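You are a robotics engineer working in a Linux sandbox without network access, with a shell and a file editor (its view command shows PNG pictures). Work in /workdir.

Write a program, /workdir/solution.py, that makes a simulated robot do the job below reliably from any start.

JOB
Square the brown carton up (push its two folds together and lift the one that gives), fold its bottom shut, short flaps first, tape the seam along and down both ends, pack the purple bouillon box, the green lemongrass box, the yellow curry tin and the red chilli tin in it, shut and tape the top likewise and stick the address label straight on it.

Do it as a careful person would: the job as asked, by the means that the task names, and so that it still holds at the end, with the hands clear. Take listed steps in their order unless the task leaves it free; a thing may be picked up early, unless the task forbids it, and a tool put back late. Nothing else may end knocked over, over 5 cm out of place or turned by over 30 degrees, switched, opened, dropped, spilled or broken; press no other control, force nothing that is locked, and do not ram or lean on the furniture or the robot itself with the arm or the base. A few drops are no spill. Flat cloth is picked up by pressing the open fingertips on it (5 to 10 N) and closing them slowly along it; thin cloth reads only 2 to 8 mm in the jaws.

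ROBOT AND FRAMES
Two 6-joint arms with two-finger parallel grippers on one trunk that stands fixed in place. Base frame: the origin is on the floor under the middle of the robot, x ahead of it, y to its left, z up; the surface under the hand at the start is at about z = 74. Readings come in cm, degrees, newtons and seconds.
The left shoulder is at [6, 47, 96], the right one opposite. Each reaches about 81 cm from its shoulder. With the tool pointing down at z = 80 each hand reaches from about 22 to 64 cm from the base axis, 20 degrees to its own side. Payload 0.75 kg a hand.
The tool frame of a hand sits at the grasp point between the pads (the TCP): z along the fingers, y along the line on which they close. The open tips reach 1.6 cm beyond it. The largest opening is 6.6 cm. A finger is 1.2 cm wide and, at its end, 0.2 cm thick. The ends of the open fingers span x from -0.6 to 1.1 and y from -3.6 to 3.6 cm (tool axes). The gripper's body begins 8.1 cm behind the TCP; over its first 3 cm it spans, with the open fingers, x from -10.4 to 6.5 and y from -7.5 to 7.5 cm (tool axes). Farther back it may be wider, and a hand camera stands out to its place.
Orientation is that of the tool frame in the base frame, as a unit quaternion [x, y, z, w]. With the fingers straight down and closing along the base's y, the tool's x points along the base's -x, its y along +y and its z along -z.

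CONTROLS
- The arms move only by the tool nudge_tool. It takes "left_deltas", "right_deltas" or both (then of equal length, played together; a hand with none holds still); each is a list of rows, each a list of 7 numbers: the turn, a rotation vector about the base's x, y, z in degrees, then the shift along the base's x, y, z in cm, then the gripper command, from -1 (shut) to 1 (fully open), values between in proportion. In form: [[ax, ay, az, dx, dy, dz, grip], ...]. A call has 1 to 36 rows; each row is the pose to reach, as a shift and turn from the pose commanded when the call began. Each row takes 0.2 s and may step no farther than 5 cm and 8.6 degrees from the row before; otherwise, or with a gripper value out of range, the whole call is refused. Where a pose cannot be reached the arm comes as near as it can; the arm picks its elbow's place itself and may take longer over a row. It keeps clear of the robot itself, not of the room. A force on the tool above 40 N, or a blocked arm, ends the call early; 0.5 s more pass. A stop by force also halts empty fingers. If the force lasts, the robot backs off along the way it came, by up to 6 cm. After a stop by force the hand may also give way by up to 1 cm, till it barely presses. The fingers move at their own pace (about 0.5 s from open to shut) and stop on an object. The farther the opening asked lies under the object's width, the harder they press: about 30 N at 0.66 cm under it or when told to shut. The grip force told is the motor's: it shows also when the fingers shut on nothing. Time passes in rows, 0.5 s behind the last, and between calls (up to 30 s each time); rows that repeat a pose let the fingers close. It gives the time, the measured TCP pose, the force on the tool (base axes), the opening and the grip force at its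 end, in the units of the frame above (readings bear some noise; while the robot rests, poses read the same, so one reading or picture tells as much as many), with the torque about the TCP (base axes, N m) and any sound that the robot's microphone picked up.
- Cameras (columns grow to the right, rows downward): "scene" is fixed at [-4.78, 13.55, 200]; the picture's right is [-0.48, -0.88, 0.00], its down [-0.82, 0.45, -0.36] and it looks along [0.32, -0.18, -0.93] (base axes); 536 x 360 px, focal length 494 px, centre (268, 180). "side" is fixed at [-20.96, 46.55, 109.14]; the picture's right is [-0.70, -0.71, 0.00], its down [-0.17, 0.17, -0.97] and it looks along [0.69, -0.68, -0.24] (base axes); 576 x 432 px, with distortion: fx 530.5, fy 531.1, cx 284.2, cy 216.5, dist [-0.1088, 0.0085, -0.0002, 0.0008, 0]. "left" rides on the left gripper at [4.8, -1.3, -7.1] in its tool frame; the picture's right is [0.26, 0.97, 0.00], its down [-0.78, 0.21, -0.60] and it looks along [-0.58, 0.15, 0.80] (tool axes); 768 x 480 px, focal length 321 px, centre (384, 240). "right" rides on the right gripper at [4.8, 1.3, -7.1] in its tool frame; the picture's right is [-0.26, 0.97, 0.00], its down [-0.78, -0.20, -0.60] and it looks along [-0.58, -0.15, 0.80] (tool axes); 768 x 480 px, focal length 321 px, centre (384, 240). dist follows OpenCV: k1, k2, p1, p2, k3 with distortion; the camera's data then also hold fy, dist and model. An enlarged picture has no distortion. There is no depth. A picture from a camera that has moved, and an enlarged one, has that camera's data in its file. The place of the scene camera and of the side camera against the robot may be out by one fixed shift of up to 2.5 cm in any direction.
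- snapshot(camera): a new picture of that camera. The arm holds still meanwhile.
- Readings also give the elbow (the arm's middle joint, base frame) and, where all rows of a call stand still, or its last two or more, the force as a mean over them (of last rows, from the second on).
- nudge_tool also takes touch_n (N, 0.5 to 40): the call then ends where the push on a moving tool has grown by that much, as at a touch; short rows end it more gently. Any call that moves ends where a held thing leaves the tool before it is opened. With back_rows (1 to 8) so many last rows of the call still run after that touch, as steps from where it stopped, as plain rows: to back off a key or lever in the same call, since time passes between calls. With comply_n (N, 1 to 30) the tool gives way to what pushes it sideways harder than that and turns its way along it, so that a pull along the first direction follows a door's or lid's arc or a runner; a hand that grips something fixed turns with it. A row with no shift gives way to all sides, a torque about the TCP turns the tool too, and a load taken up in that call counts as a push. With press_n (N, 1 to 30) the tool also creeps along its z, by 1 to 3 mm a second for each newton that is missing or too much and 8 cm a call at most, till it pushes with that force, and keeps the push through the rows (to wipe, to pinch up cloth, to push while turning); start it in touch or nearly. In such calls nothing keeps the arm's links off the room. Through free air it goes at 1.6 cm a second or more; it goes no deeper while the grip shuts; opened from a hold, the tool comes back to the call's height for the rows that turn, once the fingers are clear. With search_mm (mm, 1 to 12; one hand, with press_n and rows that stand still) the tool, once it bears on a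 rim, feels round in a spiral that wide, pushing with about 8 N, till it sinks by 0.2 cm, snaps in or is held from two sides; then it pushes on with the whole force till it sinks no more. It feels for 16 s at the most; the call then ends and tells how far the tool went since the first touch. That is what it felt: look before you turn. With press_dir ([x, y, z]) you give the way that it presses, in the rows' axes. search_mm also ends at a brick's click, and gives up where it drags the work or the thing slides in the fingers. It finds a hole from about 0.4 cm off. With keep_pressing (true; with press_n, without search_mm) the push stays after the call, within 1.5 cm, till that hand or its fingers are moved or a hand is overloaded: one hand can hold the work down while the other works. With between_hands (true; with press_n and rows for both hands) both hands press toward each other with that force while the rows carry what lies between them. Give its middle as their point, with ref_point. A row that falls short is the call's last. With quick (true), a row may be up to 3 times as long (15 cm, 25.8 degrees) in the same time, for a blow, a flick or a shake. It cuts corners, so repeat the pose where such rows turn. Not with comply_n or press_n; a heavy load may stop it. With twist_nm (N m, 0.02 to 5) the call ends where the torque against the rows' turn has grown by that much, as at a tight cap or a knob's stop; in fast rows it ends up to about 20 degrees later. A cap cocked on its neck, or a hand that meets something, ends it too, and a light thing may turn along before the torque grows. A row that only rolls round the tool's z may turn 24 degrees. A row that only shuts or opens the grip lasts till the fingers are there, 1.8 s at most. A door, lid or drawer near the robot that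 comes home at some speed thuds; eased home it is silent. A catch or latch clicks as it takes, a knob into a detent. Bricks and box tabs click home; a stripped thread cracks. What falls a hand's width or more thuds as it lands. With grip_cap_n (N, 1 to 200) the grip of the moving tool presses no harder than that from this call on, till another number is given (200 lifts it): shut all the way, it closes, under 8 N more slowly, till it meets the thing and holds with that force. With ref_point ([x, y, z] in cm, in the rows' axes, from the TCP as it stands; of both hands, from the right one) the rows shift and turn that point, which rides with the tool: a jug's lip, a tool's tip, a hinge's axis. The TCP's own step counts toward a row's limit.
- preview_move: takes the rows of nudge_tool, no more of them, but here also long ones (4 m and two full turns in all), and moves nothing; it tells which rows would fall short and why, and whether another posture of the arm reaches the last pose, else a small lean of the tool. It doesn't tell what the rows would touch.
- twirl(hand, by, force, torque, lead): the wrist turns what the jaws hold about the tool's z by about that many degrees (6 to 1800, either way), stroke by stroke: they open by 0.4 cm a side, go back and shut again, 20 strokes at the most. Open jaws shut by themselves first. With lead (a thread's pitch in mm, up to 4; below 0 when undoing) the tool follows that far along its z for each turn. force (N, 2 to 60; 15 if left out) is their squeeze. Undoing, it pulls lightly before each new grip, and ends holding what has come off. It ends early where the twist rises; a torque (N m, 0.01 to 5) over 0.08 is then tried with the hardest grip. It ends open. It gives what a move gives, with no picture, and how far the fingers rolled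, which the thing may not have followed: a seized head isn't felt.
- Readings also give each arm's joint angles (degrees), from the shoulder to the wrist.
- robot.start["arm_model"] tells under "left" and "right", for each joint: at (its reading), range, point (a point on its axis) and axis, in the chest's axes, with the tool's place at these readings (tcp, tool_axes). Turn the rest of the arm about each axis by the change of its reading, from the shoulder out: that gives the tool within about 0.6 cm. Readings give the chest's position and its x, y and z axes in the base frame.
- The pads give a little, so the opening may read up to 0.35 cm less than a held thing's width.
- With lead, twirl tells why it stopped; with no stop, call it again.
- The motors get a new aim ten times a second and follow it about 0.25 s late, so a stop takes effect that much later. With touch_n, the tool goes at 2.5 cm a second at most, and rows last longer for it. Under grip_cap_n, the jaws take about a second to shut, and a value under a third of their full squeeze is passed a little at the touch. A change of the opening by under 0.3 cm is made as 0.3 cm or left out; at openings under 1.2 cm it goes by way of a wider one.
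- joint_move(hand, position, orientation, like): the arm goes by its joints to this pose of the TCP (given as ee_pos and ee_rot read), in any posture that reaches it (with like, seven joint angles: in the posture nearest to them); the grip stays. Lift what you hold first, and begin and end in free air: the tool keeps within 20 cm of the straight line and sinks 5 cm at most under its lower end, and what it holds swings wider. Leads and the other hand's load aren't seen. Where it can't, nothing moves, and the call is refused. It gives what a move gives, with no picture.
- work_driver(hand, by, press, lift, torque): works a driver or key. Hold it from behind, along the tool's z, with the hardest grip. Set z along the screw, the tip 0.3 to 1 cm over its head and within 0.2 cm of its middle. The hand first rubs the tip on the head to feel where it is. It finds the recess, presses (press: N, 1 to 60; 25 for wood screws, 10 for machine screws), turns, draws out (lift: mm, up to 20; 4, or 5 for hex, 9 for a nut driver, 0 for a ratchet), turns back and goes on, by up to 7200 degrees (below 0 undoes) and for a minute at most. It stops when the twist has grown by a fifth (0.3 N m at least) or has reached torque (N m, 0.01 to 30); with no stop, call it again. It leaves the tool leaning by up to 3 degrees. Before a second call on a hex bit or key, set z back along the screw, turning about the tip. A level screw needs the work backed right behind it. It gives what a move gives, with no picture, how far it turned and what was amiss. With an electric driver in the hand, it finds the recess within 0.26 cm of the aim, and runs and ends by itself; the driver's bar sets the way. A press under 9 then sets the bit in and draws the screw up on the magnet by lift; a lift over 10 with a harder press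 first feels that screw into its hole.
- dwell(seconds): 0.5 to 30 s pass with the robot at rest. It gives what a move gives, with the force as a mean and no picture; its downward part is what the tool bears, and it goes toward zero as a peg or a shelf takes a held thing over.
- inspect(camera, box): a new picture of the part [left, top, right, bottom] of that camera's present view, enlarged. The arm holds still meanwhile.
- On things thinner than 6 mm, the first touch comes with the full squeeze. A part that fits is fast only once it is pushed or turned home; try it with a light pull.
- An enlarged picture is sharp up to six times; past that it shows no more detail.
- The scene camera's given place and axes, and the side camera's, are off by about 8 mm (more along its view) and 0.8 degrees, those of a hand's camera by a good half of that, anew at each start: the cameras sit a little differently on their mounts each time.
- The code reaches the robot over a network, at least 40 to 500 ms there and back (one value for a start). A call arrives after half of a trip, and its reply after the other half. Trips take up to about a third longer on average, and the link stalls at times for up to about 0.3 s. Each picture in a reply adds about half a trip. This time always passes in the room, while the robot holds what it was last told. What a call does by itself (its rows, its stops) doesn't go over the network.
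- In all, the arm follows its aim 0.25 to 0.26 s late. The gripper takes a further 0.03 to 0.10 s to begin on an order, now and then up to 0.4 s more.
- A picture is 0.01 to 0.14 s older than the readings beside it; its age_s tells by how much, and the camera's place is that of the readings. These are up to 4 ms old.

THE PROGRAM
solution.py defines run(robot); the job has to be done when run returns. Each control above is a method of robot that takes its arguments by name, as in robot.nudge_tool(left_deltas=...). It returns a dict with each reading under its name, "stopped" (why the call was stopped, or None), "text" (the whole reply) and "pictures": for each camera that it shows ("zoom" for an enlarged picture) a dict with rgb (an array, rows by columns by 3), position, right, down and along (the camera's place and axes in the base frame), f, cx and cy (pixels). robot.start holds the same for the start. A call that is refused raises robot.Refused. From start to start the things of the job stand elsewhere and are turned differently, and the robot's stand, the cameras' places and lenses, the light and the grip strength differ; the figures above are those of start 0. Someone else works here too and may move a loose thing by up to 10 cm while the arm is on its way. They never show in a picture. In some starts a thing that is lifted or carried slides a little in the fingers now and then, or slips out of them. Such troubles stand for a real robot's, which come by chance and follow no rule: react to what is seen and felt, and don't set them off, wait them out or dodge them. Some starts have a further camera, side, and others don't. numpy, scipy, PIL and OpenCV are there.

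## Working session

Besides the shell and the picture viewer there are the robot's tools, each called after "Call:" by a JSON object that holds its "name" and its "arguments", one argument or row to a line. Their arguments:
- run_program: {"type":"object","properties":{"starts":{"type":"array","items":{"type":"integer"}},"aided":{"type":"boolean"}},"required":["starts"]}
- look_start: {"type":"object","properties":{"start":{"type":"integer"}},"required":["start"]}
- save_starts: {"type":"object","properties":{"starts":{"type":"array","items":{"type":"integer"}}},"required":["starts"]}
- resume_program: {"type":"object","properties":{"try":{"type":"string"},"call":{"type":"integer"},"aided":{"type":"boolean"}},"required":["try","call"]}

Start 0 reads:
time_s: 0.0
left_ee_pos: [34.62, 6.56, 102.72]
left_ee_rot: [0.003, 1.0, 0.007, -0.004]
left_wrist_force: [0.5, -0.1, -0.2]
left_moment: [-0.01, 0.04, -0.01]
left_grip_width: 6.59
left_grip_force: 0.0
left_joint angles: [54.7, 29.8, 0.0, 53.2, 0.0, 97.9, 54.4]
left_elbow: [17.6, 30.61, 119.09]
right_ee_pos: [36.93, -19.34, 98.52]
right_ee_rot: [-0.001, 1.0, -0.005, -0.005]
right_wrist_force: [0.0, -0.7, 0.1]
right_moment: [0.04, -0.04, 0.01]
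right_grip_width: 6.59
right_grip_force: 0.0
right_joint angles: [41.8, 12.5, 0.0, 88.0, 0.0, 80.3, 41.6]
right_elbow: [15.21, -38.79, 123.99]
chest position: [0.0, 0.02, 96.01]
chest axes: [[1.0, -0.0002, 0.0], [0.0002, 1.0, 0.0], [0.0, 0.0, 1.0]]
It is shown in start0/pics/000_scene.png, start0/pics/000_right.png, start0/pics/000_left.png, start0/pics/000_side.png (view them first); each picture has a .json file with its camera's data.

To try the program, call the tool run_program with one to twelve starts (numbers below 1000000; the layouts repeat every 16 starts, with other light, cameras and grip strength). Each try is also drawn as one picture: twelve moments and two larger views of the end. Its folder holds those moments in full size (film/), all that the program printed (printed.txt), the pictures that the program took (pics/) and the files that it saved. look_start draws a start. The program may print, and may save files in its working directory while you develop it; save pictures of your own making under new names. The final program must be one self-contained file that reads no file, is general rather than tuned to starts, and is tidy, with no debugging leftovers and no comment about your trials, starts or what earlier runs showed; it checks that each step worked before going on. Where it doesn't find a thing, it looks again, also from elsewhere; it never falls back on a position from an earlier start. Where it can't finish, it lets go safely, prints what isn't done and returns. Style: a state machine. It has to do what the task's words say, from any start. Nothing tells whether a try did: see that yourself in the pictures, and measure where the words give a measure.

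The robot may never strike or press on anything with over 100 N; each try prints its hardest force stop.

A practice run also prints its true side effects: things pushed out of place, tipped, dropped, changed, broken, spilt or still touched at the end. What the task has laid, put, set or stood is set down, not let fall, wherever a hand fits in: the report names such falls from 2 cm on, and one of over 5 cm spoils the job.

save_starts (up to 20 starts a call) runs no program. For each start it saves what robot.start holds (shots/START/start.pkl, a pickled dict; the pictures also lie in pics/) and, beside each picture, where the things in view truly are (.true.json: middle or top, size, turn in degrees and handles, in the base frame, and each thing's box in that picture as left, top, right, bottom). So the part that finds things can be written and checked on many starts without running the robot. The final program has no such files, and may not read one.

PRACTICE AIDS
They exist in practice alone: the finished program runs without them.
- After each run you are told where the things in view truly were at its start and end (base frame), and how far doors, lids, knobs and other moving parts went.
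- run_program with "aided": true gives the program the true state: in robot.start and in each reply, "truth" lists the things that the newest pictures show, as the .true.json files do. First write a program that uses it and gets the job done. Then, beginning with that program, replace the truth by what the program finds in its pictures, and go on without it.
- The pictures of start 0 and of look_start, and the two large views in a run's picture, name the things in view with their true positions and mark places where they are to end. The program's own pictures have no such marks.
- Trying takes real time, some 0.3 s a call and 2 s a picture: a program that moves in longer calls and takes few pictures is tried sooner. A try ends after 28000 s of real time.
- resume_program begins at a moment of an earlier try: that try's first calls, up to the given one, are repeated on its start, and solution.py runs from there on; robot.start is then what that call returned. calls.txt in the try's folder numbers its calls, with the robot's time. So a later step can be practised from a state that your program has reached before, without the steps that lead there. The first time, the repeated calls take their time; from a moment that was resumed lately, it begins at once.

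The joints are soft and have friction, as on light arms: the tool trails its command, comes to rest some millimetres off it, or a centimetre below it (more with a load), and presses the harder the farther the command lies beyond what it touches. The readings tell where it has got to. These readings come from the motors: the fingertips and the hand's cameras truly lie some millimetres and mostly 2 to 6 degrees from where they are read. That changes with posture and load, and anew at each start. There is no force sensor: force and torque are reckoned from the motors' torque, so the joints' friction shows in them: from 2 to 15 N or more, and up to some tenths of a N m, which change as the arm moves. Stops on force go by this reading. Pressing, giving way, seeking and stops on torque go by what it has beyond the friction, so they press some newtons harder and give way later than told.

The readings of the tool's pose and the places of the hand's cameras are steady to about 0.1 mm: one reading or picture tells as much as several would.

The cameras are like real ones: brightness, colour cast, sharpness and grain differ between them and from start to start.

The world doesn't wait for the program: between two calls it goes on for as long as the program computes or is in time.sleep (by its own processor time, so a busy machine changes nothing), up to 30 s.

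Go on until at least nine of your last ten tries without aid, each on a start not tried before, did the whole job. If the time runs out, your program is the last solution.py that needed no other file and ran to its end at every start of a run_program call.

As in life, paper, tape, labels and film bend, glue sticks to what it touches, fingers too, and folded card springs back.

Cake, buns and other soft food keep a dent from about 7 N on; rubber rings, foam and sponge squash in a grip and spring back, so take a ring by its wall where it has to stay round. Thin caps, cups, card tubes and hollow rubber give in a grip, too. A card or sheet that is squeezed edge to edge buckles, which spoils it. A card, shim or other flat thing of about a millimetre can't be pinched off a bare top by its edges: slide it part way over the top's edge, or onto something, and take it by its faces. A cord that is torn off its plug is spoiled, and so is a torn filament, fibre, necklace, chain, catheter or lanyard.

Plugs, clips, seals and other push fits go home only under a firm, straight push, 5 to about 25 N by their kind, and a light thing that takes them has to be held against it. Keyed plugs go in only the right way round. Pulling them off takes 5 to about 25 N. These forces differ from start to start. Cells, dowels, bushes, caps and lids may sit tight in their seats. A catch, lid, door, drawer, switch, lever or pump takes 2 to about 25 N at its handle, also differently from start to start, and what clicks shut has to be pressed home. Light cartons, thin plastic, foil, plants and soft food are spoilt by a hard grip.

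```bash
cd /workdir; ls -laR . | head -100; nproc; free -g; python3 -V
```

```text
.:
total 16
drwxr-xr-x  4 agent agent 4096 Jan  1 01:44 .
drwxr-xr-x 22 root  root  4096 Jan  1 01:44 ..
drwxr-xr-x  2 agent agent 4096 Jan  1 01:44 pics
drwxr-xr-x  3 agent agent 4096 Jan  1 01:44 start0

./pics:
total 8
drwxr-xr-x 2 agent agent 4096 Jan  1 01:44 .
drwxr-xr-x 4 agent agent 4096 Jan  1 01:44 ..

./start0:
total 12
drwxr-xr-x 3 agent agent 4096 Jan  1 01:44 .
drwxr-xr-x 4 agent agent 4096 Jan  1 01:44 ..
drwxr-xr-x 2 agent agent 4096 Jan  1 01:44 pics

./start0/pics:
total 1768
drwxr-xr-x 2 agent agent   4096 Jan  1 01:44 .
drwxr-xr-x 3 agent agent   4096 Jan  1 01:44 ..
-rw-r--r-- 1 agent agent    192 Jan  1  1970 000_left.json
-rw-r--r-- 1 agent agent 484833 Jan  1  1970 000_left.png
-rw-r--r-- 1 agent agent    199 Jan  1  1970 000_right.json
-rw-r--r-- 1 agent agent 572411 Jan  1  1970 000_right.png
-rw-r--r-- 1 agent agent    196 Jan  1  1970 000_scene.json
-rw-r--r-- 1 agent agent 353742 Jan  1  1970 000_scene.png
-rw-r--r-- 1 agent agent    277 Jan  1  1970 000_side.json
-rw-r--r-- 1 agent agent 368520 Jan  1  1970 000_side.png
2
               total        used        free      shared  buff/cache   available
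Mem:               3           0           3           0           0           3
Swap:              0           0           0
Python 3.13.15
```

View /workdir/start0/pics/000_scene.png

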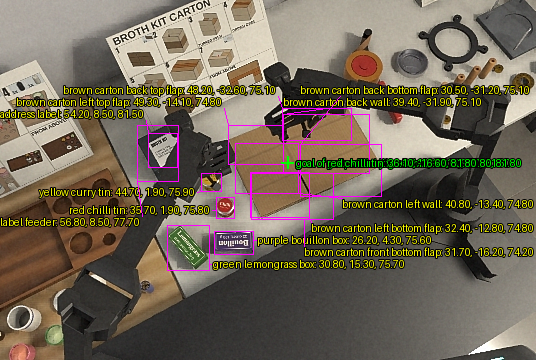

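View /workdir/start0/pics/000_right.png

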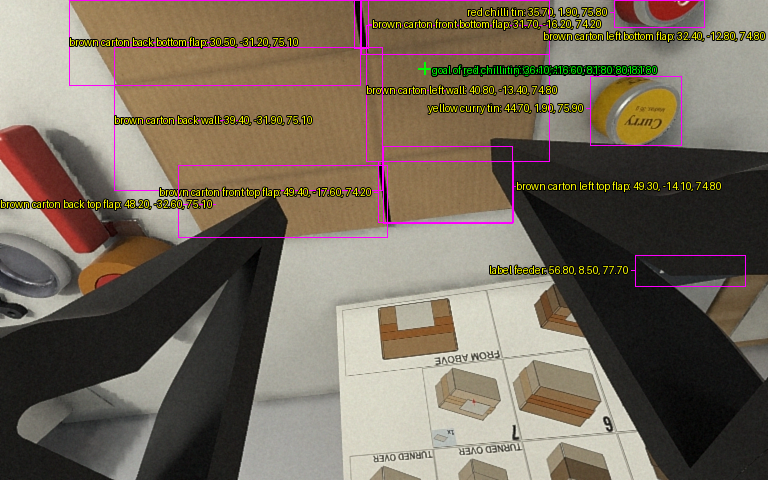

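View /workdir/start0/pics/000_left.png

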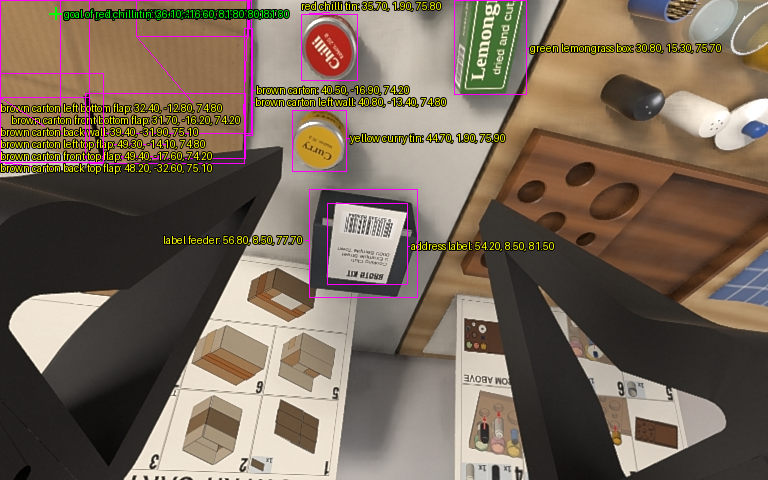

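View /workdir/start0/pics/000_side.png

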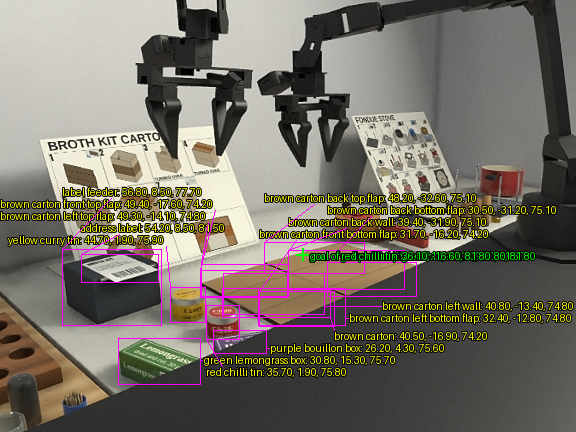

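Call:
{"name": "save_starts", "arguments": {
  "starts": [0,1,2,3,4,5,6,7,8,9,10,11,12,13,14,15]
}}

```text
shots/0: start.pkl, pics/000_scene.true.json, pics/000_right.true.json, pics/000_left.true.json, pics/000_side.true.json
shots/1: start.pkl, pics/000_scene.true.json, pics/000_right.true.json, pics/000_left.true.json, pics/000_side.true.json
shots/2: start.pkl, pics/000_scene.true.json, pics/000_right.true.json, pics/000_left.true.json, pics/000_side.true.json
shots/3: start.pkl, pics/000_scene.true.json, pics/000_right.true.json, pics/000_left.true.json, pics/000_side.true.json
shots/4: start.pkl, pics/000_scene.true.json, pics/000_right.true.json, pics/000_left.true.json, pics/000_side.true.json
shots/5: start.pkl, pics/000_scene.true.json, pics/000_right.true.json, pics/000_left.true.json, pics/000_side.true.json
shots/6: start.pkl, pics/000_scene.true.json, pics/000_right.true.json, pics/000_left.true.json, pics/000_side.true.json
shots/7: start.pkl, pics/000_scene.true.json, pics/000_right.true.json, pics/000_left.true.json, pics/000_side.true.json
shots/8: start.pkl, pics/000_scene.true.json, pics/000_right.true.json, pics/000_left.true.json, pics/000_side.true.json
shots/9: start.pkl, pics/000_scene.true.json, pics/000_right.true.json, pics/000_left.true.json, pics/000_side.true.json
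shots/10: start.pkl, pics/000_scene.true.json, pics/000_right.true.json, pics/000_left.true.json, pics/000_side.true.json
shots/11: start.pkl, pics/000_scene.true.json, pics/000_right.true.json, pics/000_left.true.json, pics/000_side.true.json
shots/12: start.pkl, pics/000_scene.true.json, pics/000_right.true.json, pics/000_left.true.json, pics/000_side.true.json
shots/13: start.pkl, pics/000_scene.true.json, pics/000_right.true.json, pics/000_left.true.json, pics/000_side.true.json
shots/14: start.pkl, pics/000_scene.true.json, pics/000_right.true.json, pics/000_left.true.json, pics/000_side.true.json
shots/15: start.pkl, pics/000_scene.true.json, pics/000_right.true.json, pics/000_left.true.json, pics/000_side.true.json
```

```bash
cd /workdir; cat start0/pics/*.json; ls -R shots | head -40; pip list 2>/dev/null
```

```text
{"position": [29.9, 5.22, 109.92], "right": [-0.2511, 0.9678, 0.0162], "down": [0.782, 0.193, 0.5927], "along": [0.5705, 0.1615, -0.8053], "f": 321.4, "cx": 384.0, "cy": 240.0, "age_s": 0.032}{"position": [32.25, -17.89, 105.66], "right": [0.2526, 0.9675, -0.0117], "down": [0.7822, -0.1972, 0.5911], "along": [0.5696, -0.1585, -0.8065], "f": 321.4, "cx": 384.0, "cy": 240.0, "age_s": 0.034}{"position": [-4.78, 13.55, 200.0], "right": [-0.4838, -0.8752, 0.0], "down": [-0.8152, 0.4507, -0.3639], "along": [0.3185, -0.1761, -0.9314], "f": 494.5, "cx": 268.0, "cy": 180.0, "age_s": 0.104}{"position": [-20.96, 46.55, 109.14], "right": [-0.7041, -0.7101, 0.0], "down": [-0.1707, 0.1693, -0.9707], "along": [0.6893, -0.6834, -0.2404], "f": 530.5, "cx": 284.2, "cy": 216.5, "fy": 531.1, "dist": [-0.1088, 0.0085, -0.0002, 0.0008, 0], "model": "radial", "age_s": 0.105}shots:
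0
1
10
11
12
13
14
15
2
3
4
5
6
7
8
9

shots/0:
pics
start.pkl

shots/0/pics:
000_left.json
000_left.png
000_left.true.json
000_right.json
000_right.png
000_right.true.json
000_scene.json
000_scene.png
000_scene.true.json
000_side.json
000_side.png
000_side.true.json

shots/1:
pics
start.pkl
```

```bash
cd /workdir; python3 - <<'E'
import json,pickle
for c in ['scene']:
    d=json.load(open(f'shots/0/pics/000_{c}.true.json'))
    print(type(d))
    if isinstance(d,dict):
        for k,v in d.items():
            if isinstance(v,list):
                print(k)
                for e in v: print('  ',e)
            else: print(k,v)
    else:
        for e in d: print(e)
s=pickle.load(open('shots/0/start.pkl','rb'))
for k,v in s.items():
    if k!='pictures': print(k,':',v)
print({k:list(v.keys()) for k,v in s['pictures'].items()})
E
python3 -c "import numpy,scipy,cv2,PIL;print(numpy.__version__,scipy.__version__,cv2.__version__,PIL.__version__)"; python3 -c "import matplotlib"; python3 -c "import mujoco"; which gcc g++
```

```text
<class 'dict'>
time_s 0.0
things
   {'name': 'brown carton', 'centre': [40.5, -16.9, 74.2], 'size': [22.0, 10.1, 0.4], 'yaw': -94.0, 'tilt': 0, 'foot_top_z': [74.0, 74.3]}
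   {'name': 'purple bouillon box', 'centre': [26.2, 4.3, 75.6], 'size': [9.8, 5.0, 3.2], 'yaw': 63.0, 'tilt': 0, 'foot_top_z': [74.0, 77.2], 'box': [214, 231, 253, 254]}
   {'name': 'brown carton inside', 'top': [36.1, -16.6, 81.8], 'size': [20.8, 13.8], 'yaw': -94.0}
   {'name': 'green lemongrass box', 'centre': [30.8, 15.3, 75.7], 'size': [11.0, 4.4, 3.4], 'yaw': -166.0, 'tilt': 0, 'foot_top_z': [74.0, 77.4], 'box': [167, 225, 209, 270]}
   {'name': 'yellow curry tin', 'centre': [44.7, 1.9, 75.9], 'size': [5.2, 5.2, 3.8], 'yaw': -104.0, 'tilt': 0, 'foot_top_z': [74.0, 77.8], 'box': [201, 173, 221, 191]}
   {'name': 'red chilli tin', 'centre': [35.7, 1.9, 75.8], 'size': [4.6, 4.6, 3.6], 'yaw': -130.0, 'tilt': 0, 'foot_top_z': [74.0, 77.6], 'box': [216, 197, 234, 218]}
   {'name': 'address label', 'centre': [54.2, 8.5, 81.5], 'size': [7.6, 11.4, 0.0], 'yaw': -88.0, 'tilt': 0, 'foot_top_z': [81.4, 81.6], 'box': [148, 133, 177, 167]}
   {'name': 'brown carton left wall', 'centre': [40.8, -13.4, 74.8], 'moves': 'turns', 'axis': [-1.0, 0.08, 0.0], 'pivot': [40.2, -20.9, 74.9], 'now': 2.0, 'shut_open': [90.0, 0.0], 'box': [235, 143, 298, 193]}
   {'name': 'brown carton left bottom flap', 'centre': [32.4, -12.8, 74.8], 'handles': [[29.2, -14.9, 74.9]], 'moves': 'turns', 'axis': [-0.08, -1.0, 0.03], 'pivot': [36.2, -13.1, 74.8], 'now': 0.0, 'shut_open': [90.0, 0.0], 'box': [250, 172, 309, 217]}
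   {'name': 'brown carton front bottom flap', 'centre': [31.7, -16.2, 74.2], 'handles': [[29.0, -12.4, 74.2]], 'moves': 'turns', 'axis': [0.08, 1.0, 0.0], 'pivot': [35.5, -16.5, 74.2], 'now': 0.0, 'shut_open': [90.0, 0.0], 'box': [251, 173, 333, 219]}
   {'name': 'brown carton back wall', 'centre': [39.4, -31.9, 75.1], 'moves': 'turns', 'axis': [-1.0, 0.08, 0.0], 'pivot': [38.5, -42.8, 74.9], 'now': 178.0, 'shut_open': [90.0, 0.0], 'box': [283, 114, 369, 173]}
   {'name': 'brown carton back bottom flap', 'centre': [30.5, -31.2, 75.1], 'handles': [[27.3, -34.5, 75.1]], 'moves': 'turns', 'axis': [-0.08, -1.0, 0.0], 'pivot': [34.3, -31.5, 75.1], 'now': 0.0, 'shut_open': [90.0, 0.0], 'box': [300, 144, 381, 196]}
   {'name': 'brown carton left top flap', 'centre': [49.3, -14.1, 74.8], 'handles': [[52.3, -14.3, 74.8]], 'moves': 'turns', 'axis': [0.08, 1.0, -0.03], 'pivot': [45.5, -13.8, 74.8], 'now': 0.0, 'shut_open': [90.0, 0.0], 'box': [228, 125, 283, 164]}
   {'name': 'brown carton front top flap', 'centre': [49.4, -17.6, 74.2], 'handles': [[52.4, -17.8, 74.2]], 'moves': 'turns', 'axis': [-0.08, -1.0, 0.0], 'pivot': [45.6, -17.3, 74.2], 'now': 0.0, 'shut_open': [90.0, 0.0]}
   {'name': 'brown carton back top flap', 'centre': [48.2, -32.6, 75.1], 'handles': [[51.2, -32.8, 75.1]], 'moves': 'turns', 'axis': [0.08, 1.0, 0.0], 'pivot': [44.4, -32.3, 75.1], 'now': 0.0, 'shut_open': [90.0, 0.0], 'box': [282, 108, 351, 140]}
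   {'name': 'label feeder', 'centre': [56.8, 8.5, 77.7], 'size': [12.0, 11.8, 7.5], 'yaw': -88.0, 'tilt': 0, 'foot_top_z': [74.0, 81.5], 'box': [137, 125, 178, 181]}
stopped : None
text : time_s: 0.0
left_ee_pos: [34.62, 6.56, 102.72]
left_ee_rot: [0.003, 1.0, 0.007, -0.004]
left_wrist_force: [0.5, -0.1, -0.2]
left_moment: [-0.01, 0.04, -0.01]
left_grip_width: 6.59
left_grip_force: 0.0
left_joint angles: [54.7, 29.8, 0.0, 53.2, 0.0, 97.9, 54.4]
left_elbow: [17.6, 30.61, 119.09]
right_ee_pos: [36.93, -19.34, 98.52]
right_ee_rot: [-0.001, 1.0, -0.005, -0.005]
right_wrist_force: [0.0, -0.7, 0.1]
right_moment: [0.04, -0.04, 0.01]
right_grip_width: 6.59
right_grip_force: 0.0
right_joint angles: [41.8, 12.5, 0.0, 88.0, 0.0, 80.3, 41.6]
right_elbow: [15.21, -38.79, 123.99]
chest position: [0.0, 0.02, 96.01]
chest axes: [[1.0, -0.0002, 0.0], [0.0002, 1.0, 0.0], [0.0, 0.0, 1.0]]
time_s : 0.0
left_ee_pos : [34.62, 6.56, 102.72]
left_ee_rot : [0.003, 1.0, 0.007, -0.004]
left_wrist_force : [0.5, -0.1, -0.2]
left_moment : [-0.01, 0.04, -0.01]
left_grip_width : 6.59
left_grip_force : 0.0
left_joint angles : [54.7, 29.8, 0.0, 53.2, 0.0, 97.9, 54.4]
left_elbow : [17.6, 30.61, 119.09]
right_ee_pos : [36.93, -19.34, 98.52]
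right_ee_rot : [-0.001, 1.0, -0.005, -0.005]
right_wrist_force : [0.0, -0.7, 0.1]
right_moment : [0.04, -0.04, 0.01]
right_grip_width : 6.59
right_grip_force : 0.0
right_joint angles : [41.8, 12.5, 0.0, 88.0, 0.0, 80.3, 41.6]
right_elbow : [15.21, -38.79, 123.99]
chest position : [0.0, 0.02, 96.01]
chest axes : [[1.0, -0.0002, 0.0], [0.0002, 1.0, 0.0], [0.0, 0.0, 1.0]]
arm_model : {'left': {'at': [54.69, 29.85, 0.0, 53.2, 0.03, 97.92, 54.36], 'range': [[-175.0, 175.0], [-104.0, 70.0], [0.0, 0.0], [2.0, 178.0], [-175.0, 175.0], [-105.0, 126.0], [-175.0, 175.0]], 'point': [[6.0, 47.0, -4.81], [6.0, 47.0, 0.0], [6.0, 47.0, 0.0], [17.62, 30.6, 23.06], [29.09, 14.4, 25.48], [34.83, 6.3, 26.69], [34.72, 6.44, 16.22]], 'axis': [[0.0, 0.0, -1.0], [0.816, 0.578, 0.0], [0.0, 0.0, 0.0], [0.816, 0.578, 0.0], [-0.5738, 0.81, -0.121], [0.8161, 0.578, -0.0006], [0.0103, -0.0135, 0.9999]], 'slides': [False, False, False, False, False, False, False], 'tcp': [34.63, 6.57, 6.72], 'tool_axes': [[-0.9999, 0.005, 0.0095], [0.0051, 0.9999, 0.0134], [-0.0095, 0.0135, -0.9999]]}, 'right': {'at': [41.81, 12.54, 0.0, 88.05, -0.01, 80.29, 41.61], 'range': [[-175.0, 175.0], [-104.0, 70.0], [0.0, 0.0], [2.0, 178.0], [-175.0, 175.0], [-105.0, 126.0], [-175.0, 175.0]], 'point': [[6.0, -47.0, -4.8], [6.0, -47.0, 0.0], [6.0, -47.0, 0.0], [15.19, -38.78, 27.99], [29.84, -25.68, 24.32], [37.17, -19.12, 22.48], [37.05, -19.23, 12.01]], 'axis': [[0.0, 0.0, 1.0], [-0.6666, 0.7454, 0.0], [0.0, 0.0, 0.0], [-0.6666, 0.7454, 0.0], [0.7327, 0.6553, -0.1837], [-0.6667, 0.7453, -0.0002], [-0.0112, -0.0104, -0.9999]], 'slides': [False, False, False, False, False, False, False], 'tcp': [36.95, -19.33, 2.51], 'tool_axes': [[-0.9999, -0.0027, 0.0105], [-0.0028, 0.9999, -0.0103], [-0.0104, -0.0104, -0.9999]]}}
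{'scene': ['position', 'right', 'down', 'along', 'f', 'cx', 'cy', 'age_s', 'rgb'], 'right': ['position', 'right', 'down', 'along', 'f', 'cx', 'cy', 'age_s', 'rgb'], 'left': ['position', 'right', 'down', 'along', 'f', 'cx', 'cy', 'age_s', 'rgb'], 'side': ['position', 'right', 'down', 'along', 'f', 'cx', 'cy', 'fy', 'dist', 'model', 'age_s', 'rgb']}
2.3.5 1.16.1 4.12.0 12.3.0Traceback (most recent call last):
  File "<string>", line 1, in <module>
    import matplotlib
ModuleNotFoundError: No module named 'matplotlib'
which: no gcc in (/usr/local/sbin:/usr/local/bin:/usr/sbin:/usr/bin:/sbin:/bin)
which: no g++ in (/usr/local/sbin:/usr/local/bin:/usr/sbin:/usr/bin:/sbin:/bin)
```

```bash
cd /workdir; mkdir -p tmp; python3 - <<'E'
import cv2,numpy as np
for g in range(2):
    ims=[cv2.imread(f'shots/{i}/pics/000_scene.png') for i in range(g*8,g*8+8)]
    print([i.shape for i in ims])
    ims=[cv2.resize(i,(536,360)) for i in ims]+[np.zeros((360,536,3),np.uint8)]
    cv2.imwrite(f'tmp/sc{g}.png',np.vstack([np.hstack(ims[r*3:r*3+3]) for r in range(3)]))
E
```

```text
[(360, 536, 3), (360, 536, 3), (360, 536, 3), (360, 536, 3), (360, 536, 3), (360, 536, 3), (360, 536, 3), (360, 536, 3)]
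[(360, 536, 3), (360, 536, 3), (360, 536, 3), (360, 536, 3), (360, 536, 3), (360, 536, 3), (360, 536, 3), (360, 536, 3)]
```

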